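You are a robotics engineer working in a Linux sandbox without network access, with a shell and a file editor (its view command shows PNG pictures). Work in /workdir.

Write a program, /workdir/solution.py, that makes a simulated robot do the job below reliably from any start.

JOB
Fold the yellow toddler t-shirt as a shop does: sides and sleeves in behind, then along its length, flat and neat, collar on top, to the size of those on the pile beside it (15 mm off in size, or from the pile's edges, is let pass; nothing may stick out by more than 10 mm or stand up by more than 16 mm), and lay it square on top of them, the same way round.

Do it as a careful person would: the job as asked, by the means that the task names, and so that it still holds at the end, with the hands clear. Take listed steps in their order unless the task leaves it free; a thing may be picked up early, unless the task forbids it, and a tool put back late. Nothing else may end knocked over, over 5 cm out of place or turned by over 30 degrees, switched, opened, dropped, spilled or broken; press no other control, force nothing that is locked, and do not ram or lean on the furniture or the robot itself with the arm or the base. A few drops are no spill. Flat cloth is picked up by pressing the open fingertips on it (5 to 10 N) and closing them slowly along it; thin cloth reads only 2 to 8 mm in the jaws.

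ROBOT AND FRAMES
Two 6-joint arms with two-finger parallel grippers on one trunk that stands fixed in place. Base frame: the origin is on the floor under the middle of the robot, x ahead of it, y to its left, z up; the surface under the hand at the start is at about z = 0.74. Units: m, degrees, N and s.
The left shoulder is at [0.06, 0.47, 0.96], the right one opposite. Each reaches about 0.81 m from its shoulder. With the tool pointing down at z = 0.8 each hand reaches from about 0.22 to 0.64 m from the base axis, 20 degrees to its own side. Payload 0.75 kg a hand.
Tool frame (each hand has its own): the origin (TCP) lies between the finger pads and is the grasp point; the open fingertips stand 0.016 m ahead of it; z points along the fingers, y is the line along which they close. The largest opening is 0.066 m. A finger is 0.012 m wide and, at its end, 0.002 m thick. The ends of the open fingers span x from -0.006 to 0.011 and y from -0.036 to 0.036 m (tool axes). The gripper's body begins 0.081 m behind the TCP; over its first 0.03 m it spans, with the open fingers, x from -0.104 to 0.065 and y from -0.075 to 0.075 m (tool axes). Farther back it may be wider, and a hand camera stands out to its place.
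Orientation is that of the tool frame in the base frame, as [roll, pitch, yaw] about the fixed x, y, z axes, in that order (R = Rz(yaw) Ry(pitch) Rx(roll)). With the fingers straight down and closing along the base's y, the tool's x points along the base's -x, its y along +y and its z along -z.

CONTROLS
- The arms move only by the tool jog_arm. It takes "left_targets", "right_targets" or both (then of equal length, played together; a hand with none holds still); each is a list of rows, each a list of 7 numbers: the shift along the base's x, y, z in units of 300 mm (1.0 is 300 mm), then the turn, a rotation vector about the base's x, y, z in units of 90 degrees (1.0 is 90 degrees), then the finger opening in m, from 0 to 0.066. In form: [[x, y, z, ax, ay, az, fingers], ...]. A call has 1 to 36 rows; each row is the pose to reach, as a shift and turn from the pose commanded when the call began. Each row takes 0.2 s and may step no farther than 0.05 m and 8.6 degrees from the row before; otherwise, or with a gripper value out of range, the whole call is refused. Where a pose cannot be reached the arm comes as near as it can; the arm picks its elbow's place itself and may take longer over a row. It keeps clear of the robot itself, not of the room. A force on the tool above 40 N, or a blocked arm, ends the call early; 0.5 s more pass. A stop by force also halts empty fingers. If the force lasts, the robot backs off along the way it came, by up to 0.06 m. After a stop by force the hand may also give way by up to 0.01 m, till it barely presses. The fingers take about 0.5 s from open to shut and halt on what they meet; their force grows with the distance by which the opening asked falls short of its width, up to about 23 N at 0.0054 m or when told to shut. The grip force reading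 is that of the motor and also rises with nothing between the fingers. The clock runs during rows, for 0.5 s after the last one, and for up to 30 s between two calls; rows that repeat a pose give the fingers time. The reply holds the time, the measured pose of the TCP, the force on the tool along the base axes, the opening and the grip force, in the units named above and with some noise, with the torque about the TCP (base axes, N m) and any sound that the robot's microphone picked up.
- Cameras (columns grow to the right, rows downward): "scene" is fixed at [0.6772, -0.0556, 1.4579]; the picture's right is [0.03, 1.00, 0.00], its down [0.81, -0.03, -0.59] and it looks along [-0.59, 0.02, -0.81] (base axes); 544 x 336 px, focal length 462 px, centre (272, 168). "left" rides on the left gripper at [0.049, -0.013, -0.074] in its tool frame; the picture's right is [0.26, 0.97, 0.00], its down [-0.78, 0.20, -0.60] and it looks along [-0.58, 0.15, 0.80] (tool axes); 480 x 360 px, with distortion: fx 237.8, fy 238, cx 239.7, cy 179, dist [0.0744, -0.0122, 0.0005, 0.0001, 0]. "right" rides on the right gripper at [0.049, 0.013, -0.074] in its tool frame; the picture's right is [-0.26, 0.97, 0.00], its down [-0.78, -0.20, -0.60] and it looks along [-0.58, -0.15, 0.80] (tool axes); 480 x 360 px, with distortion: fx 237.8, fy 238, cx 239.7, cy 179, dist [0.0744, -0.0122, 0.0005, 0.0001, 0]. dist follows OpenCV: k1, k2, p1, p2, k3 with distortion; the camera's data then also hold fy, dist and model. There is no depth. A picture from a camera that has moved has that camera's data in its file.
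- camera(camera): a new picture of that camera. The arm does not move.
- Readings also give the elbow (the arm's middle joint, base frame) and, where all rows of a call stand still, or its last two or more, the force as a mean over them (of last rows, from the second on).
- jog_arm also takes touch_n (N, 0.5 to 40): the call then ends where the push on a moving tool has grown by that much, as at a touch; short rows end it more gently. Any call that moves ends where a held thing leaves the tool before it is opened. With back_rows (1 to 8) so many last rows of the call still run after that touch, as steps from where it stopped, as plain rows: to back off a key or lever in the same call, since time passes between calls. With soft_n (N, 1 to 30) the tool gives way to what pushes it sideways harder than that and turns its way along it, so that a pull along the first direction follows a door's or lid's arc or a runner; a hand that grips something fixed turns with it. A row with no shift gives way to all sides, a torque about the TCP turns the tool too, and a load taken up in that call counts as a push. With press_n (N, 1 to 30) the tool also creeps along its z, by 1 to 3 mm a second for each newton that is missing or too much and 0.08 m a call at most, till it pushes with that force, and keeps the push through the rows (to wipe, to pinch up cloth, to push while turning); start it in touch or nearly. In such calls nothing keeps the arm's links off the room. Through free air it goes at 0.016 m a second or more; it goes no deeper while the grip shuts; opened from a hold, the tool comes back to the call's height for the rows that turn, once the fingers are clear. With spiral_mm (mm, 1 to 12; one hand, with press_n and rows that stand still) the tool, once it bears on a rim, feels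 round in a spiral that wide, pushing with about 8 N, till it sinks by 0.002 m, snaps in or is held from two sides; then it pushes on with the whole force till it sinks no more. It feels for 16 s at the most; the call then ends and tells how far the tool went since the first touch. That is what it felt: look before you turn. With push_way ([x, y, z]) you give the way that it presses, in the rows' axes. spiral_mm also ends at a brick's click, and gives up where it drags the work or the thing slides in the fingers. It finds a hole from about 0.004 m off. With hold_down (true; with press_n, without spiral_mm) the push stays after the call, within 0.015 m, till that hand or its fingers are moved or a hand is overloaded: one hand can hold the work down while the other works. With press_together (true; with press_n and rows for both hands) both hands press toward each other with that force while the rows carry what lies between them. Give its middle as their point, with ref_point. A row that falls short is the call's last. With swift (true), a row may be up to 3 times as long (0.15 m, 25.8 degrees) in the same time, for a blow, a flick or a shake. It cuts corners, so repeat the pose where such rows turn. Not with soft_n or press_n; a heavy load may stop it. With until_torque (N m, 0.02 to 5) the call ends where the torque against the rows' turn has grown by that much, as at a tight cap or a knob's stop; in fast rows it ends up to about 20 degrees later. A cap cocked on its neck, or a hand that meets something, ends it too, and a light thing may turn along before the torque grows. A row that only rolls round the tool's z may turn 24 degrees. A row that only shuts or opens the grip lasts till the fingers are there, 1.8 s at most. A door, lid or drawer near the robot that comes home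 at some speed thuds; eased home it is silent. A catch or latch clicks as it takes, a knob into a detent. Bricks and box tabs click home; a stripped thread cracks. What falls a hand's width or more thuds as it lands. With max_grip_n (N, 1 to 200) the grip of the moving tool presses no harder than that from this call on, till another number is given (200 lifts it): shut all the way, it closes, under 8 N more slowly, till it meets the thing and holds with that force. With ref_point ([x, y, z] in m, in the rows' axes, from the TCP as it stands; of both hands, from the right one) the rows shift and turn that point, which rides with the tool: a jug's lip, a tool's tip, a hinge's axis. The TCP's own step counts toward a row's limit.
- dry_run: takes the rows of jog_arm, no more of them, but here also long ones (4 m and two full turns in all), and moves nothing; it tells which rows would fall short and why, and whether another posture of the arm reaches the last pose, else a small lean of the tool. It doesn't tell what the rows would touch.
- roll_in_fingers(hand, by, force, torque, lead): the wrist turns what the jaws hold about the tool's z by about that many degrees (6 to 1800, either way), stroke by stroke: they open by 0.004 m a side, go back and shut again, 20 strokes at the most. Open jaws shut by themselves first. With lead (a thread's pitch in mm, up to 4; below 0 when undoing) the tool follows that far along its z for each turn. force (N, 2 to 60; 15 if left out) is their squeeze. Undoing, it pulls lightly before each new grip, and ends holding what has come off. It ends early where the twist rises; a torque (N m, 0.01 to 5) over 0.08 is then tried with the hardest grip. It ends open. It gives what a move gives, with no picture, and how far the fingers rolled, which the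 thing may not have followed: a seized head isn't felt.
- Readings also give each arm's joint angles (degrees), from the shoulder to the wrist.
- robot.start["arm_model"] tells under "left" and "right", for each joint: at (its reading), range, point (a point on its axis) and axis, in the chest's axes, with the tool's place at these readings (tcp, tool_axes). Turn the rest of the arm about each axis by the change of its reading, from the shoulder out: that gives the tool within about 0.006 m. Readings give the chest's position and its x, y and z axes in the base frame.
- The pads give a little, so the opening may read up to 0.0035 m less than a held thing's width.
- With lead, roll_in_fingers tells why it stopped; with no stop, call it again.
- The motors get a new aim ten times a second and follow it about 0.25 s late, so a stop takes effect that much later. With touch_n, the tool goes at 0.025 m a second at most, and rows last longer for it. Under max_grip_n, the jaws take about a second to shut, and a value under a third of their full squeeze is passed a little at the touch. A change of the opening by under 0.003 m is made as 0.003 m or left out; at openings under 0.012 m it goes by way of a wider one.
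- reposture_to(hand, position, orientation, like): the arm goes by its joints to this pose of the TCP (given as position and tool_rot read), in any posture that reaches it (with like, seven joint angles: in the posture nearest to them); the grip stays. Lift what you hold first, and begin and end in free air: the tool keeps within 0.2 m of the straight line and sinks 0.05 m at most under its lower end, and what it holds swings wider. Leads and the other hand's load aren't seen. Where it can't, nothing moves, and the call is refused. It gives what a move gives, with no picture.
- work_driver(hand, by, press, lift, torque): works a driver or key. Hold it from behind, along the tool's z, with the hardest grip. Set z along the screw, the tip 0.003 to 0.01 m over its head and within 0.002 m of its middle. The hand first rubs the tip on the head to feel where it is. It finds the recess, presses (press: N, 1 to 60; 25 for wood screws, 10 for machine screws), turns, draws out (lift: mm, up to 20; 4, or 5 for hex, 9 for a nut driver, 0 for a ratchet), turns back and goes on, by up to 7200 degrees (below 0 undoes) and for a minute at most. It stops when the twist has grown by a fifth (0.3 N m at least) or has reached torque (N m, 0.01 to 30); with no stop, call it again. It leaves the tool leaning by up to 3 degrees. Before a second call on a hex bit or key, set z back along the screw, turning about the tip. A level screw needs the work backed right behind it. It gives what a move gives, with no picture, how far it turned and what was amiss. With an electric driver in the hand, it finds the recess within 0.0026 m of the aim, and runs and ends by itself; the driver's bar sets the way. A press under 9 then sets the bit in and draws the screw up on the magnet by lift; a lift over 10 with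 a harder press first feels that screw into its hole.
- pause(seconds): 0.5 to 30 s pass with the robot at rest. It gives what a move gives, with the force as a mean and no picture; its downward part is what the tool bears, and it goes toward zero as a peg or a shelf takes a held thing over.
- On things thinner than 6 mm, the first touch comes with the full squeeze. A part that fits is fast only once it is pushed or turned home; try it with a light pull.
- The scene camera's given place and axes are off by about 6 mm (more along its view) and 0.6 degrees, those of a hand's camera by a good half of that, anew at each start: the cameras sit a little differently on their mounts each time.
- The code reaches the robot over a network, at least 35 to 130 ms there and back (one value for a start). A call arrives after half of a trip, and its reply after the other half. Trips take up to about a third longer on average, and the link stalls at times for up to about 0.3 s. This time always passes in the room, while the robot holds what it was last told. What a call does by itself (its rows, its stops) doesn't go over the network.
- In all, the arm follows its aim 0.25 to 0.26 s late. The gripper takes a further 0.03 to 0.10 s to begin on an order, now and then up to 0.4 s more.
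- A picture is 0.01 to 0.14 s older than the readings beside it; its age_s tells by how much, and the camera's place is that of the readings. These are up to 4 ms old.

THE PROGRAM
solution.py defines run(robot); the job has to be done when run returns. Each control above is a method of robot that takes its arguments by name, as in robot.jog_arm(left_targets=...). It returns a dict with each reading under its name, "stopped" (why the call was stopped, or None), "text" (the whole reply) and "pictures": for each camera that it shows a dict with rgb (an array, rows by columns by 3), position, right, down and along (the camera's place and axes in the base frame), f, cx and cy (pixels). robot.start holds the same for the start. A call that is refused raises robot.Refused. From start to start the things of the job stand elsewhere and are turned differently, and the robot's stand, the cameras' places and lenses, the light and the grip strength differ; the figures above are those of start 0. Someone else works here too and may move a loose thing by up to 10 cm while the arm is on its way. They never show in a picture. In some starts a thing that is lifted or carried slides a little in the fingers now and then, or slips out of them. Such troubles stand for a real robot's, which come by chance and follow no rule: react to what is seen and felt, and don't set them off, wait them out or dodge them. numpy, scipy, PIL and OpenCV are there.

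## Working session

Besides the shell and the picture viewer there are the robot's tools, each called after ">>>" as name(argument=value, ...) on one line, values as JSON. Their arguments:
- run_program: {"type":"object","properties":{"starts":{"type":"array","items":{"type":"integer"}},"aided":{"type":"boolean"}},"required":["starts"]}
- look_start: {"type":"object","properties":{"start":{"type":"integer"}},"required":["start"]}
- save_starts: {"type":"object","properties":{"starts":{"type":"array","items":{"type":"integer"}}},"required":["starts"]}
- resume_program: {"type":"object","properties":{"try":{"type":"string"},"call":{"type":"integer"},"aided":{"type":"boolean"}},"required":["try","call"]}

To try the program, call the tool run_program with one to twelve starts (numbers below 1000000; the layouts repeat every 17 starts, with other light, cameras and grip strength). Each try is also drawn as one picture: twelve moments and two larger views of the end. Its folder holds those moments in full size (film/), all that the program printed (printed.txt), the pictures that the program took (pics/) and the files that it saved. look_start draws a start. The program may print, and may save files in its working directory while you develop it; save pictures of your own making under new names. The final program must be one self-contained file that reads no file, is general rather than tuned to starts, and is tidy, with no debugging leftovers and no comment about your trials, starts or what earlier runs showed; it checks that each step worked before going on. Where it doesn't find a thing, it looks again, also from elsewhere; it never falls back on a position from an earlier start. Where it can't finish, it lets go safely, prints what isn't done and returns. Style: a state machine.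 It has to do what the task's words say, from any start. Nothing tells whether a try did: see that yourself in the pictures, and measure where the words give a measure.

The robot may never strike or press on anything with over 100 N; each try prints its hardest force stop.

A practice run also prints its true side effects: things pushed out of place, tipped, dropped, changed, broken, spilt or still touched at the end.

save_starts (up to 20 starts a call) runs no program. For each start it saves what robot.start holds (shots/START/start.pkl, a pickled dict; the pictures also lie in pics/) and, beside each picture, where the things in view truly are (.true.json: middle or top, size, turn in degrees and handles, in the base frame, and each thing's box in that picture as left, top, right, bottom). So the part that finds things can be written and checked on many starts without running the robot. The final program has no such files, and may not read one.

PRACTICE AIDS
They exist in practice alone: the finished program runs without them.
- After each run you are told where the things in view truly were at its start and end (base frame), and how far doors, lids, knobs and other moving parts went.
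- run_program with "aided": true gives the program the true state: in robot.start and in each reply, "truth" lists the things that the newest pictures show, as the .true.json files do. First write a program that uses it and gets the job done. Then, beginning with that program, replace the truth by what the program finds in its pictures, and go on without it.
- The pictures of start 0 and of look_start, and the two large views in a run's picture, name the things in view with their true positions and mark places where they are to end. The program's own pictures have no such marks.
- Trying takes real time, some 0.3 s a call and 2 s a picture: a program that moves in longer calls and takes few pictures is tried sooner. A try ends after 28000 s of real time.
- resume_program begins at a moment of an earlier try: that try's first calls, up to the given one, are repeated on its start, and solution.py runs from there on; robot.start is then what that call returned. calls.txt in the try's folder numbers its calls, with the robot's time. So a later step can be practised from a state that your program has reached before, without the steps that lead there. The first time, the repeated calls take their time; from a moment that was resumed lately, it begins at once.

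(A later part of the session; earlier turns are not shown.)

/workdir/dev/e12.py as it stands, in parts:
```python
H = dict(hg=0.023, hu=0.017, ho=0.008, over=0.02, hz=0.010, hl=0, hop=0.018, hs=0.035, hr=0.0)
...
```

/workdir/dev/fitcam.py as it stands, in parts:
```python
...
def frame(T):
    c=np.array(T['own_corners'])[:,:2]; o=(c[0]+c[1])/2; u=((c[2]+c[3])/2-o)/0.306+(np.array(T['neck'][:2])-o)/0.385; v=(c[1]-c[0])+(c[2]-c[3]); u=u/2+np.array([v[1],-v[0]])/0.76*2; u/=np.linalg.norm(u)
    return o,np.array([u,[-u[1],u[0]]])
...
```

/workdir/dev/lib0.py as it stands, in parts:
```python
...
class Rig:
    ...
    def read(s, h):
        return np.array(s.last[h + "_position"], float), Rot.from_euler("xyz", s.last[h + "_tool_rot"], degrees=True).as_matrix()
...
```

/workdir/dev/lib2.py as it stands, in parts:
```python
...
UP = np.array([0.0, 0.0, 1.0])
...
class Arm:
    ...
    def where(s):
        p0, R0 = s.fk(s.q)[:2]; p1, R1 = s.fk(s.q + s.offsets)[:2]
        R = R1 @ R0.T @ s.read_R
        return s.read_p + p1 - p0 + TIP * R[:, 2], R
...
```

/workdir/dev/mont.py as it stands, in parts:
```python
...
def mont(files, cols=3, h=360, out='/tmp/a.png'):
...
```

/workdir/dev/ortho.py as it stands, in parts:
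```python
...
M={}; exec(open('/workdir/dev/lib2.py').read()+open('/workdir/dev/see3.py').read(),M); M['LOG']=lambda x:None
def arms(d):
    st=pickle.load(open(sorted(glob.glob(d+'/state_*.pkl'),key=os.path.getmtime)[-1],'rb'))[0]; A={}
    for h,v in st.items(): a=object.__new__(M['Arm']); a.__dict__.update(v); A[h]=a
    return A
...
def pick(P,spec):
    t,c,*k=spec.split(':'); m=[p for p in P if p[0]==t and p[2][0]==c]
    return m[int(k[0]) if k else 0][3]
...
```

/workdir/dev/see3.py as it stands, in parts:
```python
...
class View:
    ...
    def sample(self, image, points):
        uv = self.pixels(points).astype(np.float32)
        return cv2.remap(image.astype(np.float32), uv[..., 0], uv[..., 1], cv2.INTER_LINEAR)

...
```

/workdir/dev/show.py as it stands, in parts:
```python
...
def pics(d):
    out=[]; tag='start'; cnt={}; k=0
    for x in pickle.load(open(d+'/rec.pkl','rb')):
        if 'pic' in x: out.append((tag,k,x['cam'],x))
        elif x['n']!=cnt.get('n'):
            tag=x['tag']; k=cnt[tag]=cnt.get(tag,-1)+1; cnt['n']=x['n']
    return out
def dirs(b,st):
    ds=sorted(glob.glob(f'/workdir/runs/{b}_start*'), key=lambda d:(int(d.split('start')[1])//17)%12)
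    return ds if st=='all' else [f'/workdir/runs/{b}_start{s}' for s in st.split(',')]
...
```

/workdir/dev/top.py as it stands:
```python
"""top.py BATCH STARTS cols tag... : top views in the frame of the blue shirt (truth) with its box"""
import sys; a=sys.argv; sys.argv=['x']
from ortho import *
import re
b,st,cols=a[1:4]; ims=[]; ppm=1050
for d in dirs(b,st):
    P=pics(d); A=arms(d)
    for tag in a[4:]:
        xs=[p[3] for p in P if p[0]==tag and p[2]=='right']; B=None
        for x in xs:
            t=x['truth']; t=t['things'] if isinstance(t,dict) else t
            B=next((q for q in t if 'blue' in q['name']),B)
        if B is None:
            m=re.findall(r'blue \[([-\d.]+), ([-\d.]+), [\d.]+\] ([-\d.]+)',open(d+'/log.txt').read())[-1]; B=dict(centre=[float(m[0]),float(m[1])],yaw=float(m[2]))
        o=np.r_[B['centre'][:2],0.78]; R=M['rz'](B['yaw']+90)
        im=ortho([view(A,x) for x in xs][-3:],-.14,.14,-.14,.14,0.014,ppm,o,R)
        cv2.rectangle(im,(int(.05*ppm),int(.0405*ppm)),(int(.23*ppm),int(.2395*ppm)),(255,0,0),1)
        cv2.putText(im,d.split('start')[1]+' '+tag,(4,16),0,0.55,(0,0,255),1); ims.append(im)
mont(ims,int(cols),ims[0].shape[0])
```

```bash
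cd /workdir/dev; for s in 1226 1245 1263 1285 1308 1315 1338 1346 1374 1385 1405 1426; do echo "== $s"; grep -h "^{\|PINCH edge\|PILE near\|FIND slid\|HELD\|stopped\|GUARD\|RESULT \(slidT\|laid\|patted\|end\)\|STRIP" ../runs/016_start$s/log.txt | sed 's/ own .*//; s/    //; s/RESULT //' | cut -c1-170; done
```

```text
== 1226
{'pre': 0.0, 'pu': -0.012, 'inner': 0.026, 'way': 'C', 'bl': -35, 'es': 8, 'crease': 1, 'pf': 0.012}
STRIP moved [-4, 11] -3.4 folds [78, 99, 91, 86, 11] 445/593
PILE near err [2, 2] -0.1 size [191, 173] 438/438 [0.399, -0.503, 0.77] -19.0
FIND slid [6, 1] 3.3 size [196, 183] at [ 0.471 -0.323] 222/249
slidT top 32 c [-5, 0, 10] box [[-99, 80, 15], [-84, -89, 15], [91, -87, 7], [77, 97, 6]] neck [95, 0, 2]
PINCH edge {'right': (0.0035, 28.8)}
HELD 0.003 lean -35 edge 77 moved 4
laid top 47 c [-5, 2, 15] box [[-73, 92, 9], [-95, -74, 39], [66, -87, 27], [90, 93, 4]] neck [92, 7, 15]
patted top 34 c [-7, 3, 12] box [[-76, 94, 11], [-107, -74, 12], [57, -92, 21], [81, 100, 2]] neck [86, 4, 14]
end top 28 c [-16, -15, 11] box [[-84, 78, 12], [-113, -87, -1], [48, -114, 16], [75, 81, 8]] neck [79, -16, 14]
== 1245
{'pre': 0.012, 'pu': -0.012, 'inner': 0.03, 'way': 'C', 'bl': -50, 'es': 8, 'crease': 0, 'pf': 0.022}
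STRIP moved [-7, -2] 1.2 folds [88, 86, 81, 97, 11] 390/457
PILE near err [6, 4] 0.3 size [190, 172] 428/430 [0.375, -0.401, 0.77] 11.0
FIND slid [0, 4] -1.3 size [198, 186] at [ 0.341 -0.203] 265/276
slidT top 36 c [-10, 4, 11] box [[80, 97, 9], [-90, 97, 22], [-96, -81, 13], [78, -87, 3]] neck [90, 0, 2]
PINCH edge {'right': (0.007, 8.0)}
HELD 0.0067 lean -50 edge 78 moved 2
laid top 46 c [-12, 5, 13] box [[66, 110, 9], [-98, 87, 3], [-87, -88, 32], [77, -86, 9]] neck [83, 14, 8]
patted top 29 c [-14, 7, 10] box [[78, 101, 2], [-101, 89, 3], [-97, -89, 15], [78, -85, 8]] neck [81, 16, 8]
end top 31 c [-17, -15, 9] box [[80, 75, 1], [-101, 72, 6], [-107, -101, -3], [67, -110, -12]] neck [78, -13, 8]
== 1263
{'pre': 0.022, 'pu': -0.012, 'inner': 0.034, 'way': 'C', 'bl': -35, 'es': 11, 'crease': 1, 'pf': 0.012}
STRIP moved [-5, -1] -0.1 folds [75, 97, 88, 90, 10] 453/568
PILE near err [2, -2] -0.4 size [191, 172] 436/436 [0.434, -0.456, 0.77] -6.0
FIND slid [-1, 3] 1.1 size [196, 190] at [ 0.456 -0.261] 221/253
slidT top 29 c [-12, 3, 10] box [[-99, 91, 10], [-95, -88, 8], [80, -88, 9], [71, 105, 3]] neck [87, 7, 2]
PINCH edge {'right': (0.0054, 4.1)}
PINCH edge {'right': (0.0044, 7.7)}
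PINCH edge {'right': (0.0043, 5.4)}
HELD 0.0 lean -35 edge 76 moved 2
laid top 0 c [-10, 181, -29] box [[-90, 269, -29], [-92, 91, -32], [83, 92, -31], [67, 284, -37]] neck [89, 188, -38]
patted top 0 c [-10, 181, -29] box [[-90, 269, -29], [-92, 91, -32], [83, 92, -31], [67, 284, -37]] neck [89, 188, -38]
end top 0 c [-9, 181, -29] box [[-89, 269, -29], [-91, 91, -32], [84, 92, -31], [68, 284, -37]] neck [90, 188, -38]
== 1285
{'pre': 0.0, 'pu': 0.02, 'inner': 0.026, 'way': 'D', 'bl': -50, 'es': 11, 'crease': 0, 'pf': 0.022}
STRIP moved [-8, -1] -0.2 folds [83, 88, 88, 92, 13] 391/491
PILE near err [-1, -2] -0.4 size [190, 171] 417/418 [0.456, -0.434, 0.77] -22.0
FIND slid [-2, -2] 1.4 size [199, 184] at [ 0.524 -0.262] 259/268
slidT top 34 c [-14, -7, 11] box [[-98, 80, 12], [-91, -98, 20], [81, -94, 4], [72, 90, 7]] neck [88, -5, 2]
PINCH edge {'right': (0.0051, 3.1)}
PINCH edge {'right': (0.0049, 2.8)}
PINCH edge {'right': (0.0042, 9.8)}
HELD 0.0 lean -50 edge 82 moved 0
laid top -4 c [-14, 171, -29] box [[-94, 261, -28], [-95, 83, -20], [77, 84, -37], [69, 264, -33]] neck [87, 170, -38]
patted top -4 c [-14, 171, -29] box [[-94, 261, -28], [-95, 83, -20], [77, 84, -37], [69, 264, -33]] neck [87, 170, -38]
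end top -4 c [-14, 171, -29] box [[-94, 261, -28], [-95, 83, -20], [77, 84, -37], [69, 264, -33]] neck [87, 170, -38]
== 1308
{'pre': 0.012, 'pu': 0.02, 'inner': 0.03, 'way': 'D', 'bl': -35, 'es': 8, 'crease': 1, 'pf': 0.022}
STRIP moved [-7, -7] 0.8 folds [87, 93, 81, 92, 11] 311/692
PILE near err [1, 5] -0.4 size [190, 173] 428/431 [0.413, -0.443, 0.77] -10.0
FIND slid [1, 4] 3.3 size [196, 189] at [ 0.452 -0.245] 192/220
slidT top 29 c [-7, 3, 10] box [[-94, 91, 7], [-89, -82, 14], [86, -84, 24], [76, 104, 5]] neck [93, 7, 2]
PINCH edge {'right': (0.005, 4.2)}
PINCH edge {'right': (0.0041, 28.7)}
HELD 0.004 lean -35 edge 80 moved -2
laid top 35 c [-2, 7, 12] box [[-83, 100, 17], [-89, -83, 17], [83, -86, 7], [94, 101, 11]] neck [90, 2, 9]
patted top 30 c [-3, 8, 10] box [[-84, 100, 19], [-93, -82, 7], [67, -101, 18], [94, 104, 4]] neck [88, 1, 8]
end top 34 c [-9, -9, 10] box [[-91, 80, 12], [-98, -96, 8], [81, -101, 0], [84, 95, 1]] neck [84, -14, 8]
== 1315
{'pre': 0.022, 'pu': 0.02, 'inner': 0.036, 'way': 'C', 'bl': -50, 'es': 8, 'crease': 0, 'pf': 0.012}
STRIP moved [-2, 6] -0.3 folds [69, 87, 88, 95, 9] 349/475
PILE near err [-1, 5] 0.1 size [190, 171] 444/444 [0.516, -0.366, 0.77] -17.0
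FIND slid [-4, 1] 0.9 size [195, 180] at [ 0.568 -0.177] 223/272
slidT top 38 c [-14, -1, 12] box [[-91, 87, 19], [-90, -87, 19], [76, -87, 4], [66, 102, 12]] neck [85, 0, 2]
PINCH edge {'right': (0.0468, 0.1)}
HELD 0.0024 lean 0 edge 56 moved -5
laid top 42 c [-9, 45, 13] box [[-95, 114, 3], [-20, -80, 8], [60, -97, 10], [71, 126, -5]] neck [83, 22, 2]
patted top 33 c [-9, 51, 7] box [[-97, 117, -21], [-26, -77, 8], [55, -94, 14], [70, 155, -34]] neck [82, 25, 2]
end top 32 c [-9, 50, 6] box [[-97, 118, -21], [-28, -77, 7], [52, -98, 13], [71, 155, -35]] neck [83, 22, 2]
== 1338
{'pre': 0.0, 'pu': -0.012, 'inner': 0.026, 'way': 'D', 'bl': -50, 'es': 8, 'crease': 0, 'pf': 0.022}
STRIP moved [-8, 2] 0.0 folds [79, 90, 87, 94, 10] 456/556
PILE near err [-3, 0] -0.4 size [189, 171] 414/415 [0.379, -0.396, 0.77] -27.0
FIND slid [-5, 0] 1.4 size [194, 183] at [ 0.459 -0.224] 243/258
slidT top 40 c [-14, -5, 11] box [[-100, 84, 7], [-90, -89, 14], [78, -93, 2], [69, 92, 7]] neck [84, -5, 2]
PINCH edge {'right': (0.0046, 20.9)}
HELD 0.0041 lean -50 edge 74 moved 2
laid top 36 c [-13, 12, 13] box [[-86, 101, 22], [-92, -83, 20], [68, -80, 22], [83, 104, -1]] neck [74, 15, 4]
patted top 31 c [-15, 14, 11] box [[-89, 103, 16], [-99, -81, 9], [67, -76, 21], [83, 106, -3]] neck [72, 15, 3]
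end top 31 c [-19, 0, 11] box [[-101, 83, 3], [-104, -90, 3], [61, -91, 21], [78, 98, 1]] neck [71, 2, 5]
== 1346
{'pre': 0.012, 'pu': -0.012, 'inner': 0.03, 'way': 'D', 'bl': -35, 'es': 11, 'crease': 1, 'pf': 0.012}
STRIP moved [-5, 7] -1.2 folds [67, 95, 96, 90, 9] 421/502
PILE near err [-1, -3] -0.8 size [189, 171] 424/426 [0.5, -0.384, 0.77] 20.0
FIND slid [1, 5] 1.3 size [198, 183] at [ 0.436 -0.2  ] 237/255
slidT top 36 c [-8, 2, 10] box [[79, 103, 5], [-90, 92, 8], [-91, -87, 10], [86, -83, 3]] neck [93, 5, 2]
PINCH edge {'right': (0.0042, 7.1)}
PINCH edge {'right': (0.0042, 6.2)}
PINCH edge {'right': (0.0051, 6.5)}
HELD 0.0 lean -35 edge 78 moved 0
laid top -6 c [-6, 181, -29] box [[75, 281, -36], [-88, 268, -24], [-90, 93, -30], [87, 98, -37]] neck [94, 186, -38]
patted top -6 c [-6, 181, -29] box [[75, 281, -36], [-88, 268, -24], [-90, 93, -30], [87, 98, -37]] neck [94, 186, -38]
end top -6 c [-6, 181, -29] box [[75, 281, -36], [-88, 268, -24], [-90, 93, -30], [87, 98, -37]] neck [94, 186, -38]
== 1374
{'pre': 0.022, 'pu': -0.012, 'inner': 0.034, 'way': 'D', 'bl': -50, 'es': 8, 'crease': 0, 'pf': 0.022}
[24 hem shut] t=23.7 stopped in row 10 (left hand): the force on the tool passed its limit at 42 N (the readings are from after the stop); the commanded pose is now the m
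STRIP moved [7, 12] -2.2 folds [99, 91, 96, 89, 0] 321/575
PILE near err [-1, 1] -0.1 size [190, 171] 395/397 [0.518, -0.357, 0.77] -1.0
FIND slid [-2, 3] -0.1 size [194, 198] at [ 0.519 -0.157] 227/288
slidT top 35 c [-13, 4, 11] box [[-91, 98, 25], [-96, -81, 17], [81, -100, 23], [93, 95, 14]] neck [80, 9, 2]
PINCH edge {'right': (0.0061, 25.3)}
HELD 0.0058 lean -50 edge 78 moved 3
laid top 54 c [-13, 6, 12] box [[85, 112, -13], [-91, 92, 11], [-77, -92, 33], [83, -90, 8]] neck [76, 11, 9]
patted top 34 c [-15, 5, 10] box [[85, 111, -15], [-97, 91, 12], [-91, -94, 15], [85, -86, 7]] neck [74, 12, 7]
end top 33 c [-16, 3, 10] box [[-99, 88, 14], [-94, -95, 10], [85, -88, 8], [87, 102, -5]] neck [73, 7, 7]
== 1385
{'pre': 0.0, 'pu': 0.02, 'inner': 0.026, 'way': 'C', 'bl': -35, 'es': 8, 'crease': 1, 'pf': 0.012}
STRIP moved [-9, -7] 1.6 folds [70, 85, 84, 96, 10] 360/469
PILE near err [-1, 1] -0.3 size [189, 172] 406/407 [0.298, -0.39, 0.77] -28.0
FIND slid [-1, 4] 7.3 size [191, 180] at [ 0.388 -0.218] 232/263
slidT top 32 c [-8, 0, 11] box [[-100, 73, 11], [-83, -87, 15], [87, -77, 3], [64, 105, 8]] neck [87, 11, 2]
PILE near err [-1, 1] -0.3 size [189, 171] 407/409 [0.298, -0.39, 0.77] -28.0
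FIND slid [-1, 4] 1.5 size [191, 175] at [ 0.388 -0.217] 228/265
slidT top 33 c [-8, -1, 11] box [[-94, 79, 11], [-90, -82, 15], [80, -85, 3], [72, 96, 8]] neck [87, 1, 2]
PINCH edge {'right': (0.0037, 12.5)}
PINCH edge {'right': (0.0032, 33.0)}
HELD 0.003 lean -35 edge 76 moved -3
laid top 44 c [-1, 45, 13] box [[-86, 100, 17], [-4, -88, 21], [60, -100, 20], [77, 132, -27]] neck [82, 2, 2]
patted top 38 c [-3, 42, 9] box [[-84, 106, 23], [-9, -90, 14], [55, -106, 19], [70, 144, -29]] neck [80, -4, 2]
end top 47 c [-6, 14, 13] box [[-85, 77, 18], [-25, -107, -5], [86, -90, -1], [68, 127, 4]] neck [77, -37, 2]
== 1405
{'pre': 0.012, 'pu': 0.02, 'inner': 0.03, 'way': 'C', 'bl': -50, 'es': 11, 'crease': 0, 'pf': 0.012}
STRIP moved [-4, -2] 0.3 folds [81, 88, 81, 92, 13] 394/744
PILE near err [1, -2] -0.1 size [190, 172] 441/441 [0.48, -0.498, 0.77] -28.0
FIND slid [-10, -2] 1.7 size [196, 184] at [ 0.562 -0.327] 236/258
slidT top 39 c [-19, -2, 12] box [[-95, 83, 8], [-97, -87, 27], [73, -88, 5], [62, 94, 11]] neck [78, 0, 2]
PILE near err [1, -2] -0.2 size [190, 172] 439/441 [0.48, -0.498, 0.77] -28.0
FIND slid [0, -1] 0.9 size [196, 184] at [ 0.57  -0.331] 229/256
slidT top 39 c [-10, -1, 12] box [[-85, 85, 8], [-89, -85, 27], [81, -88, 5], [72, 94, 10]] neck [87, 0, 2]
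PINCH edge {'right': (0.0068, 19.0)}
HELD 0.0065 lean -50 edge 83 moved -2
laid top 51 c [-4, -5, 14] box [[-87, 74, 20], [-75, -92, 22], [88, -102, -1], [83, 91, 6]] neck [88, 0, 10]
patted top 35 c [-6, -6, 11] box [[-89, 73, 17], [-84, -92, 11], [91, -101, -5], [83, 91, 8]] neck [86, 2, 6]
end top 32 c [-9, -11, 10] box [[-92, 69, 16], [-88, -97, 7], [90, -103, -11], [81, 86, 9]] neck [84, -4, 6]
== 1426
{'pre': 0.012, 'pu': 0.005, 'inner': 0.028, 'way': 'C', 'bl': -50, 'es': 8, 'crease': 1, 'pf': 0.022}
STRIP moved [-2, 2] -0.1 folds [77, 90, 96, 89, 11] 420/489
PILE near err [-1, -3] -0.3 size [190, 172] 431/431 [0.518, -0.366, 0.77] 19.0
FIND slid [0, 1] -0.9 size [196, 183] at [ 0.456 -0.185] 239/272
slidT top 32 c [-11, 1, 10] box [[75, 93, 10], [-90, 93, 5], [-98, -88, 10], [81, -81, 18]] neck [88, -2, 2]
PINCH edge {'right': (0.0045, 27.5)}
HELD 0.0038 lean -50 edge 81 moved 1
laid top 55 c [-9, 0, 13] box [[66, 100, -4], [-95, 83, 3], [-78, -86, 40], [75, -99, 1]] neck [88, 10, 7]
patted top 31 c [-10, -2, 10] box [[85, 80, 8], [-97, 82, 3], [-94, -95, 18], [75, -99, 0]] neck [85, 11, 8]
end top 32 c [-11, -5, 10] box [[84, 80, -3], [-97, 82, 4], [-99, -96, 9], [75, -101, -4]] neck [84, 4, 9]
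```

```bash
cd /workdir/dev; python3 top.py 016 all 4 laid
```

```text
(no output)
```

View /tmp/a.png

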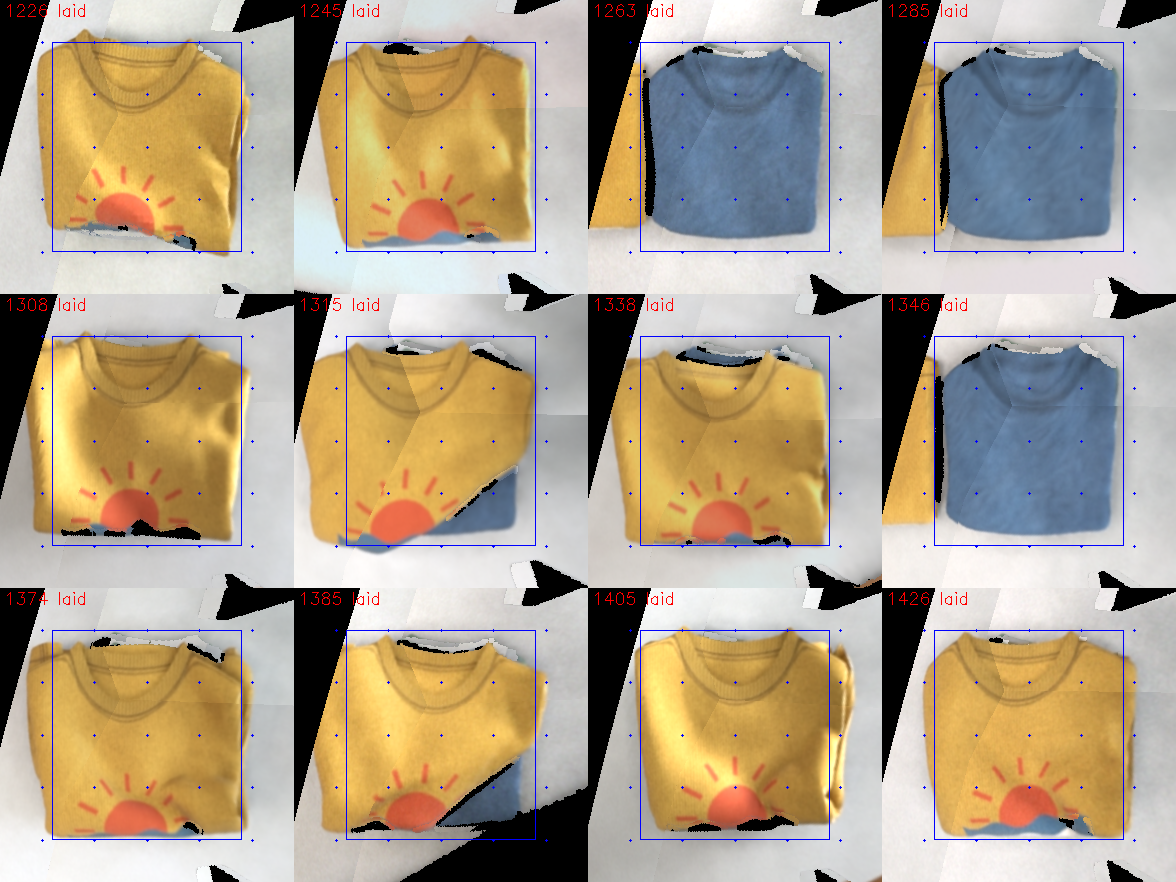

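```bash
cd /workdir/dev; for s in 1226 1245 1308 1338 1374 1385 1405 1426; do echo "== $s"; grep -h "SEEN\|RESULT \(slidT\|held\|landed\|laid\|patted\|nudged\|end\)" ../runs/016_start$s/log.txt | sed 's/ box .* neck/ neck/; s/ own .* blue/ blue/; s/    //; s/RESULT //' | cut -c1-170; done; grep -h -A1 "hem \(press\|shut\|hover\)" ../runs/016_start1374/log.txt | head -12 | cut -c1-220; grep -h -A2 "edge shut" ../runs/016_start1315/log.txt | cut -c1-250
```

```text
== 1226
slidT top 32 c [-5, 0, 10] neck [95, 0, 2] blue [0.399, -0.503, 0.77] -109.0
held top 57 c [-4, 4, 16] neck [91, 9, 16] blue [0.399, -0.503, 0.77] -109.0
landed top 49 c [-5, 2, 15] neck [91, 6, 16] blue [0.399, -0.503, 0.77] -109.0
laid top 47 c [-5, 2, 15] neck [92, 7, 15] blue [0.399, -0.503, 0.77] -109.0
SEEN laid neck [94, 7] -3 0.029 left [92, 99] right [-91, -101] fold [-79, -104]
patted top 34 c [-7, 3, 12] neck [86, 4, 14] blue [0.399, -0.503, 0.77] -109.0
SEEN patted neck [90, 4] -9 0.029 left [93, 99] right [-89, -101] fold [-80, -104]
end top 28 c [-16, -15, 11] neck [79, -16, 14] blue [0.405, -0.498, 0.77] -109.0
SEEN end neck [86, -10] -9 0.029 left [82, 86] right [-95, -110] fold [-86, -103]
== 1245
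slidT top 36 c [-10, 4, 11] neck [90, 0, 2] blue [0.375, -0.401, 0.77] -79.0
held top 67 c [-11, 9, 16] neck [82, 18, 8] blue [0.375, -0.401, 0.77] -79.0
landed top 58 c [-12, 6, 14] neck [82, 14, 8] blue [0.375, -0.401, 0.77] -79.0
laid top 46 c [-12, 5, 13] neck [83, 14, 8] blue [0.375, -0.401, 0.77] -79.0
SEEN laid neck [86, 18] 3 0.031 left [97, 111] right [-90, -89] fold [-97, -96]
patted top 29 c [-14, 7, 10] neck [81, 16, 8] blue [0.375, -0.402, 0.77] -79.0
SEEN patted neck [83, 18] 3 0.031 left [99, 90] right [-89, -89] fold [-99, -99]
nudged top 30 c [-11, 1, 10] neck [84, 4, 8] blue [0.375, -0.402, 0.77] -79.0
end top 31 c [-17, -15, 9] neck [78, -13, 8] blue [0.378, -0.396, 0.77] -80.0
SEEN end neck [84, -8] 0 0.034 left [61, 94] right [-97, -107] fold [-98, -92]
== 1308
slidT top 29 c [-7, 3, 10] neck [93, 7, 2] blue [0.413, -0.443, 0.77] -100.0
held top 69 c [-3, 16, 15] neck [88, 8, 9] blue [0.413, -0.443, 0.77] -100.0
landed top 45 c [-2, 7, 12] neck [89, 1, 9] blue [0.413, -0.443, 0.77] -100.0
laid top 35 c [-2, 7, 12] neck [90, 2, 9] blue [0.413, -0.443, 0.77] -100.0
SEEN laid neck [92, 11] 0 0.029 left [105, 90] right [-87, -97] fold [-87, -95]
patted top 30 c [-3, 8, 10] neck [88, 1, 8] blue [0.413, -0.443, 0.77] -100.0
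SEEN patted neck [90, 9] 0 0.030 left [104, 113] right [-87, -97] fold [-88, -95]
nudged top 30 c [-4, 6, 10] neck [87, 0, 8] blue [0.414, -0.443, 0.77] -100.0
end top 34 c [-9, -9, 10] neck [84, -14, 8] blue [0.423, -0.436, 0.77] -103.0
SEEN end neck [93, -4] 0 0.035 left [96, 103] right [-89, -101] fold [-85, -93]
== 1338
slidT top 40 c [-14, -5, 11] neck [84, -5, 2] blue [0.379, -0.396, 0.77] -117.0
held top 46 c [-14, 13, 15] neck [75, 17, 4] blue [0.379, -0.396, 0.77] -117.0
landed top 39 c [-13, 12, 13] neck [75, 14, 4] blue [0.379, -0.396, 0.77] -117.0
laid top 36 c [-13, 12, 13] neck [74, 15, 4] blue [0.379, -0.396, 0.77] -117.0
SEEN laid neck [83, 16] -6 0.022 left [105, 90] right [-91, -87] fold [-95, -97]
patted top 31 c [-15, 14, 11] neck [72, 15, 3] blue [0.379, -0.396, 0.77] -117.0
SEEN patted neck [80, 15] -3 0.024 left [105, 90] right [-87, -86] fold [-98, -99]
nudged top 31 c [-15, 12, 11] neck [73, 14, 3] blue [0.379, -0.396, 0.77] -117.0
end top 31 c [-19, 0, 11] neck [71, 2, 5] blue [0.383, -0.393, 0.77] -117.0
SEEN end neck [78, 6] -3 0.030 left [95, 109] right [-91, -94] fold [-101, -100]
== 1374
slidT top 35 c [-13, 4, 11] neck [80, 9, 2] blue [0.518, -0.357, 0.77] -91.0
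held top 69 c [-13, 8, 15] neck [76, 12, 8] blue [0.518, -0.357, 0.77] -91.0
landed top 62 c [-13, 8, 14] neck [76, 12, 8] blue [0.518, -0.357, 0.77] -91.0
laid top 54 c [-13, 6, 12] neck [76, 11, 9] blue [0.518, -0.357, 0.77] -91.0
SEEN laid neck [79, 15] 0 0.035 left [97, 111] right [-98, -103] fold [-95, -93]
patted top 34 c [-15, 5, 10] neck [74, 12, 7] blue [0.518, -0.357, 0.77] -91.0
SEEN patted neck [76, 15] 3 0.033 left [96, 110] right [-96, -102] fold [-99, -95]
nudged top 35 c [-15, 5, 10] neck [73, 8, 7] blue [0.518, -0.358, 0.77] -91.0
end top 33 c [-16, 3, 10] neck [73, 7, 7] blue [0.518, -0.358, 0.77] -91.0
SEEN end neck [75, 7] 0 0.034 left [97, 108] right [-99, -106] fold [-101, -97]
== 1385
slidT top 32 c [-8, 0, 11] neck [87, 11, 2] blue [0.298, -0.39, 0.77] -118.0
slidT top 33 c [-8, -1, 11] neck [87, 1, 2] blue [0.298, -0.39, 0.77] -118.0
held top 46 c [0, 47, 14] neck [82, 6, 2] blue [0.298, -0.39, 0.77] -118.0
landed top 47 c [0, 43, 14] neck [81, -1, 2] blue [0.298, -0.39, 0.77] -118.0
laid top 44 c [-1, 45, 13] neck [82, 2, 2] blue [0.298, -0.39, 0.77] -118.0
SEEN laid neck [84, 7] -6 0.028 left [116, 90] right [-90, -97] fold [-82, -90]
patted top 38 c [-3, 42, 9] neck [80, -4, 2] blue [0.298, -0.39, 0.77] -118.0
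SEEN patted neck [82, 2] -6 0.032 left [113, 90] right [-90, -103] fold [-83, -90]
end top 47 c [-6, 14, 13] neck [77, -37, 2] blue [0.314, -0.367, 0.77] -117.0
SEEN end neck [83, -5] -3 0.034 left [124, 90] right [-63, -74] fold [-85, -90]
== 1405
slidT top 39 c [-19, -2, 12] neck [78, 0, 2] blue [0.48, -0.498, 0.77] -118.0
slidT top 39 c [-10, -1, 12] neck [87, 0, 2] blue [0.48, -0.498, 0.77] -118.0
held top 77 c [-4, 3, 20] neck [89, 10, 9] blue [0.48, -0.498, 0.77] -118.0
landed top 68 c [-3, -1, 17] neck [89, 7, 11] blue [0.48, -0.498, 0.77] -118.0
laid top 51 c [-4, -5, 14] neck [88, 0, 10] blue [0.48, -0.498, 0.77] -118.0
SEEN laid neck [91, 3] 3 0.033 left [88, 99] right [-98, -108] fold [-91, -87]
patted top 35 c [-6, -6, 11] neck [86, 2, 6] blue [0.48, -0.498, 0.77] -118.0
SEEN patted neck [88, 5] 6 0.031 left [88, 98] right [-97, -105] fold [-92, -92]
end top 32 c [-9, -11, 10] neck [84, -4, 6] blue [0.481, -0.498, 0.77] -118.0
SEEN end neck [86, 0] 6 0.032 left [83, 94] right [-100, -104] fold [-96, -93]
== 1426
slidT top 32 c [-11, 1, 10] neck [88, -2, 2] blue [0.518, -0.366, 0.77] -71.0
held top 72 c [-8, 2, 16] neck [87, 10, 8] blue [0.518, -0.366, 0.77] -71.0
landed top 67 c [-7, 0, 14] neck [88, 10, 7] blue [0.518, -0.366, 0.77] -71.0
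laid top 55 c [-9, 0, 13] neck [88, 10, 7] blue [0.518, -0.366, 0.77] -71.0
SEEN laid neck [91, 14] 0 0.035 left [94, 103] right [-96, -98] fold [-93, -98]
patted top 31 c [-10, -2, 10] neck [85, 11, 8] blue [0.518, -0.366, 0.77] -71.0
SEEN patted neck [86, 14] 6 0.035 left [93, 106] right [-96, -100] fold [-95, -97]
nudged top 32 c [-11, -5, 10] neck [84, 5, 9] blue [0.518, -0.366, 0.77] -71.0
end top 32 c [-11, -5, 10] neck [84, 4, 9] blue [0.518, -0.366, 0.77] -71.0
SEEN end neck [86, 7] 6 0.036 left [90, 104] right [-99, -105] fold [-95, -88]
[21 hem hover] t=19.0 
    l tip=[0.3092, 0.1656, 0.7802] err=[0.3, 0.8, -1.1] rerr=[0.2, 0.1, -0.3] F=[0.9, -0.4, 1.1] o=0.0388 g=0.1 q=[49, 24, 112, 6, 42, 42]
--
[23 hem press] t=21.2 
    l tip=[0.3096, 0.1817, 0.7432] err=[-0.1, -0.1, -0.1] rerr=[0.1, 0.1, -0.1] F=[-1.7, 0.3, 8.9] o=0.0388 g=0.4 q=[47, 28, 116, 6, 34, 40]
[24 hem shut] t=23.7 stopped in row 10 (left hand): the force on the tool passed its limit at 42 N (the readings are from after the stop); the commanded pose is now the measured one
    l tip=[0.3116, 0.1887, 0.7422] err=[2.4, 26.4, 0.2] rerr=[2.9, 1.5, 1.8] F=[0.1, -0.3, 0.4] o=0.004 g=0.1 q=[47, 29, 114, 4, 38, 43]
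--
[40 hem hover] t=51.2 
    r tip=[0.3059, -0.113, 0.7796] err=[1.5, -0.8, -1.8] rerr=[-0.1, 0.4, 0.3] F=[0.4, -0.5, 1.7] o=0.0388 g=0.2 q=[54, 29, 103, 4, 45, 53]
--
[42 hem press] t=53.1 
[94 edge shut] t=142.9 right hand out of reach, approached as far as the arm can: row 3 (row 3: joint 2 at its end (1 is at the shoulder); short by 0.011 m and 1.0 degrees)
    r tip=[0.6149, -0.0953, 0.7647] err=[10.4, 28.7, 16.6] rerr=[1.7, -1.4, -0.3] F=[1.7, 2.8, 1.3] o=0.0468 g=0.1 q=[46, 70, 36, -47, 60, 79]
   IK miss right 0.0049 [ 46.  70.  36. -46.  60.  80.]
```

```bash
cd /workdir/dev; python3 top.py 016 1226,1245,1308,1338,1374,1405,1426 4 patted end
```

```text
(no output)
```

View /tmp/a.png

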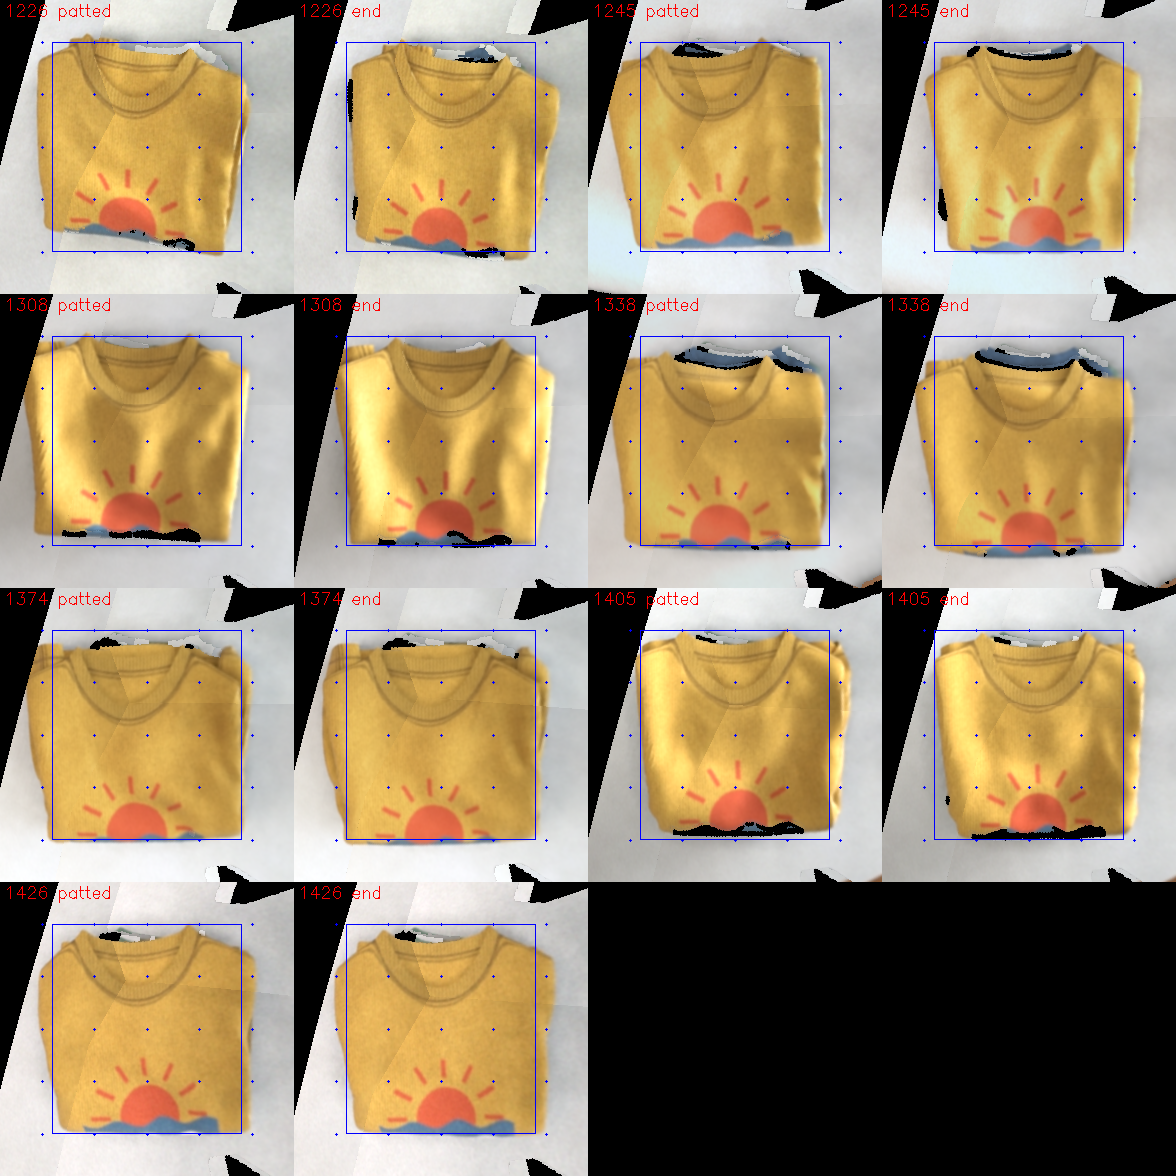

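```bash
cd /workdir/dev; cat > t16.py <<'E'
import sys; b=sys.argv[1]; sys.argv=['x']
from ortho import *
import re, ast
for d in dirs(b,'all'):
    L=open(d+'/log.txt').read(); c=ast.literal_eval(L.split('\n')[0].split(' hems')[0]); P=pics(d)
    def th(x,n):
        t=x['truth']; t=t['things'] if isinstance(t,dict) else t
        return next((q for q in t if n in q['name']),None)
    Bl=th(pick(P,'pile0:r'),'blue'); B=np.array(Bl['centre']); Q=M['rz'](Bl['yaw']+90); loc=lambda p:(np.array(p)-np.r_[B[:2],0.78])@Q*1000
    def tip(tag,k=-1): 
        t=re.findall(r'\[\d+ '+tag+r'\].*\n(?:    l .*\n)?    r tip=(\[.*?\]) err=(\[.*?\])',L)[k]; return loc(eval(t[0]))
    y0=th(pick(P,'edge hover:r:-1'),'yellow'); y1=th(pick(P,'laid:r:-1'),'yellow'); c0=loc(y0['centre']); c1=loc(y1['centre'])
    sh=tip('edge shut'); h=tip('land' if ' land]' in L else 'haul')
    size=re.findall(r'FIND slid .*? size (\[.*?\])',L)[-1]; near=re.findall(r'NEAR edge right (\[.*?\])',L)[-1]
    cs=re.findall(r'CORNER (\w+) strip (\[.*?\])',L)
    print(d[-4:],c.get('pre'),c['inner'],c['bl'],size,near,'grip-c',(sh-c0).round()[:2],'c-tip',(c1-h).round()[:2],'k',round((c1-h)[1]-(sh-c0)[1]),'hem corners',[eval(x[1]) for x in cs], re.findall(r'HALF .*folds (\[.*?\])',L))
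E
python3 t16.py 015; python3 t16.py 016
```

```text
1020 None 0.03 -30 [187, 174] [-9, 18] grip-c [ 0. 82.] c-tip [ 12. 131.] k 49 hem corners [[42, 102, 17], [5, 48, 8]] ['[78, 88]']
1040 None 0.036 -55 [194, 194] [-14, -4] grip-c [-2. 68.] c-tip [ 4. 77.] k 8 hem corners [[3, 75, 7], [5, 78, 7]] ['[87, 87]']
1061 None 0.03 0 [196, 172] [-14, 4] grip-c [ 1. 66.] c-tip [-2. 63.] k -2 hem corners [[12, 63, 14], [3, 53, 18]] ['[84, 89]']
1085 None 0.036 -45 [189, 184] [-16, -1] grip-c [-7. 61.] c-tip [-7. 78.] k 17 hem corners [[12, 36, 15], [7, 37, 12]] ['[82, 95]']
1097 None 0.03 -30 [201, 187] [-17, 4] grip-c [-8. 77.] c-tip [-11.  79.] k 2 hem corners [[12, 22, 14], [-1, 59, 15]] ['[84, 97]']
1113 None 0.03 -55 [198, 183] [-9, 8] grip-c [-8. 73.] c-tip [ 1. 79.] k 5 hem corners [[29, 28, 12], [1, 62, 9]] ['[73, 94]']
1137 None 0.036 0 [198, 176] [-12, -3] grip-c [-4. 64.] c-tip [ 5. 60.] k -4 hem corners [[24, 48, 10], [7, 49, 8]] ['[85, 89]']
1145 None 0.036 -45 [198, 178] [-15, 5] grip-c [-9. 66.] c-tip [-11.  71.] k 5 hem corners [[21, 30, 18], [9, 45, 11]] ['[74, 91]']
1167 None 0.036 -30 [199, 184] [-11, 5] grip-c [-3. 60.] c-tip [-6. 71.] k 11 hem corners [[9, 55, 11], [8, 42, 14]] ['[94, 94]']
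1186 None 0.03 -55 [193, 177] [-11, -3] grip-c [-1. 71.] c-tip [-4. 80.] k 9 hem corners [[14, 67, 19], [7, 36, 12]] ['[93, 86]']
1191 None 0.03 -45 [193, 188] [-14, -10] grip-c [-3. 67.] c-tip [ 5. 74.] k 7 hem corners [[18, 31, 10], [7, 67, 8]] ['[96, 87]']
1219 None 0.026 -30 [195, 203] [-8, -6] grip-c [ 1. 73.] c-tip [-8. 83.] k 10 hem corners [[20, 36, 17], [6, 71, 7]] ['[82, 93]']
1226 0.0 0.026 -35 [196, 183] [-9, 5] grip-c [ 0. 76.] c-tip [ 4. 76.] k 1 hem corners [[22, 26, 14], [5, 29, 16]] ['[90, 94]']
1245 0.012 0.03 -50 [198, 186] [-13, -4] grip-c [ 5. 74.] c-tip [-7. 79.] k 5 hem corners [[14, 22, 15], [17, 30, 11]] ['[89, 96]']
1263 0.022 0.034 -35 [196, 190] [-14, -6] grip-c [-2. 62.] c-tip [  1. 258.] k 196 hem corners [[13, 22, 15], [9, 27, 14]] ['[84, 97]']
1285 0.0 0.026 -50 [199, 184] [-17, -2] grip-c [34. 66.] c-tip [-33. 252.] k 186 hem corners [[14, 18, 10], [12, 36, 10]] ['[77, 96]']
1308 0.012 0.03 -35 [196, 189] [-12, -6] grip-c [25. 74.] c-tip [-24.  83.] k 9 hem corners [[24, 10, 13], [16, 39, 10]] ['[89, 97]']
1315 0.022 0.036 -50 [195, 180] [-25, 9] grip-c [29. 99.] c-tip [-27. 122.] k 23 hem corners [[20, 11, 13], [13, 33, 12]] ['[78, 96]']
1338 0.0 0.026 -50 [194, 183] [-11, 8] grip-c [-7. 76.] c-tip [ 3. 90.] k 14 hem corners [[16, 23, 15], [16, 38, 11]] ['[82, 97]']
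1346 0.012 0.03 -35 [198, 183] [-13, -8] grip-c [-1. 66.] c-tip [  7. 261.] k 195 hem corners [[15, 16, 14], [8, 35, 26]] ['[79, 98]']
1374 0.022 0.034 -50 [194, 198] [-17, 4] grip-c [ 0. 75.] c-tip [-0. 80.] k 5 hem corners [[5, 99, 18], [10, 33, 25]] ['[81, 101]']
1385 0.0 0.026 -35 [191, 175] [-6, 7] grip-c [25. 73.] c-tip [-16. 126.] k 53 hem corners [[26, -14, 17], [18, 33, 12]] ['[81, 89]']
1405 0.012 0.03 -50 [196, 184] [-12, 5] grip-c [30. 63.] c-tip [-25.  77.] k 14 hem corners [[13, 74, 9], [7, 33, 12]] ['[89, 92]']
1426 0.012 0.028 -50 [196, 183] [-14, 0] grip-c [21. 74.] c-tip [-13.  82.] k 8 hem corners [[19, 21, 12], [13, 28, 11]] ['[76, 94]']
```

```bash
cd /workdir/dev; python3 ortho.py 016 all 6 0.24 0.72 -0.14 0.14 0.746 750 strip:l+strip:r
```

```text
(no output)
```

View /tmp/a.png

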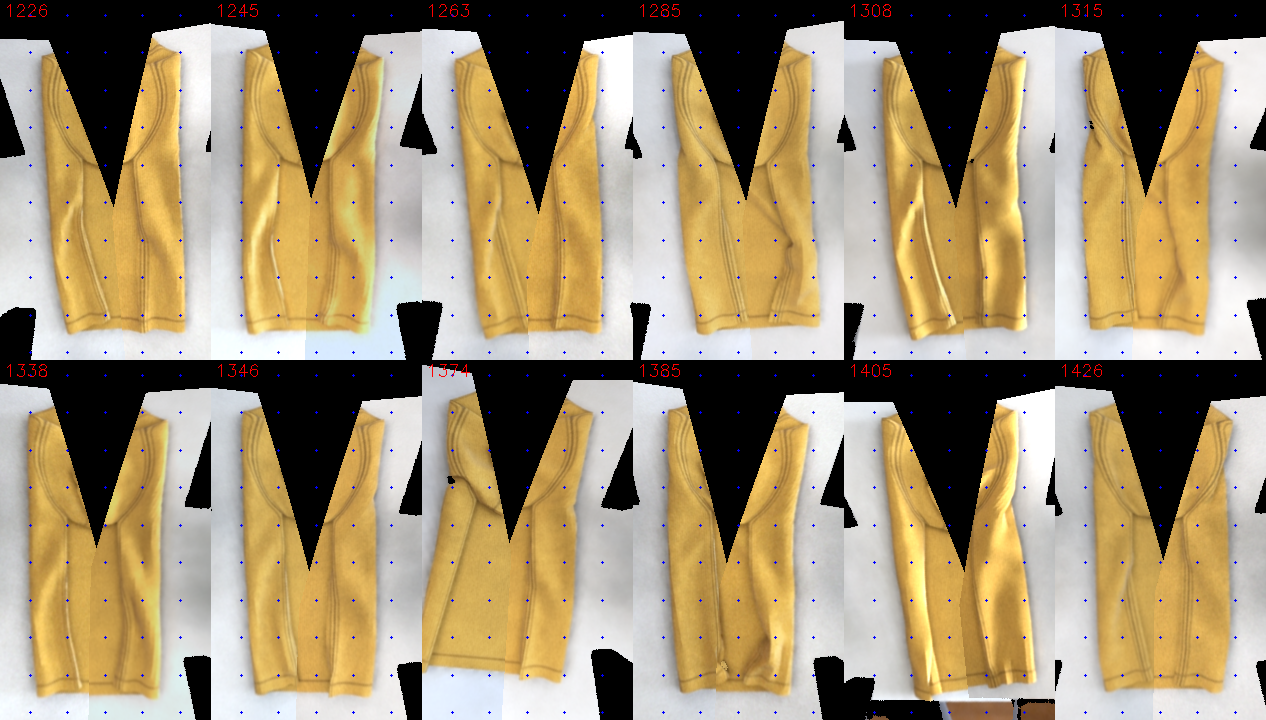

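```bash
cd /workdir/dev; cat >> see3.py <<'E'



def relief(views, frame, cell=0.002):
    """Heights of the cloth over the frame, from where the views' textures agree. Returns u, v and height as grids."""
    steps = np.arange(-0.12, 0.12, cell / 1.5)
    u, v = np.meshgrid(steps, steps, indexing="ij")
    ground = np.stack([u, v, 0 * u], -1) @ frame.R.T + frame.o
    textures = []
    for view in views:
        tone = np.log(view.rgb.mean(2) + 0.04)
        detail = cv2.GaussianBlur(tone, (0, 0), 0.6) - cv2.GaussianBlur(tone, (0, 0), 3)
        detail /= np.sqrt(cv2.GaussianBlur(detail ** 2, (0, 0), 3) + 1e-5)
        textures.append((detail, ~ndi.binary_dilation(view.hand, iterations=4)))
    heights, scores = np.arange(-0.009, 0.066, 0.0015), []
    for z in heights:
        seen = [(view.sample(detail, ground + z * UP), view.sample(free, ground + z * UP) > 0.99) for view, (detail, free) in zip(views, textures)]
        count = sum(free.astype(np.float32) for _, free in seen)
        agree = sum(tone * free for tone, free in seen) ** 2 - sum(tone ** 2 * free for tone, free in seen)
        scores.append(cv2.GaussianBlur(agree, (0, 0), 4) / (cv2.GaussianBlur(count * (count - 1), (0, 0), 4) + 1))
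    scores = ndi.gaussian_filter1d(np.array(scores), 1, axis=0)
    return u, v, np.where(scores.max(0) > 0.15, heights[scores.argmax(0)], np.nan)
E
cat > hmap.py <<'E'
"""hmap.py BATCH STARTS cols tag... : heights over the pile"""
import sys, time; a=sys.argv; sys.argv=['x']
from ortho import *
import re, scipy.ndimage as ndi
b,st,cols=a[1:4]; ims=[]
for d in dirs(b,st):
    P=pics(d); A=arms(d); L=open(d+'/log.txt').read()
    for tag in a[4:]:
        xs=[p[3] for p in P if p[0]==tag and p[2]=='right'][-4:]
        if not xs: continue
        m=re.findall('RESULT '+tag+r' .*blue \[([-\d.]+), ([-\d.]+), [\d.]+\] ([-\d.]+)',L)[-1]; F=M['Frame']([float(m[0]),float(m[1])],float(m[2])+90); F.o[2]=0.78
        t0=time.time(); u,v,H=M['relief']([view(A,x) for x in xs],F); inside=(abs(u)<0.088)&(abs(v)<0.08)
        im=cv2.applyColorMap((np.clip(np.nan_to_num(H)/0.05,0,1)*255).astype(np.uint8),cv2.COLORMAP_JET); im[np.isnan(H)]=0
        im=cv2.resize(im[::-1,::-1],(290,290)); top=re.findall('RESULT '+tag+r' top (\S+)',L)
        Hm=ndi.median_filter(np.nan_to_num(H),7)
        cv2.putText(im,d.split('start')[1]+f' {tag} top {top[-1] if top else ""} med {1000*np.nanmedian(H[inside]):.0f} max {1000*Hm[inside].max():.0f}',(4,16),0,0.45,(255,255,255),1); ims.append(im)
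mont(ims,int(cols),ims[0].shape[0]); print(time.time()-t0)
E
python3 hmap.py 016 1226,1245,1308,1338,1374,1405,1426 4 laid patted
```

```text
0.8615341186523438
```

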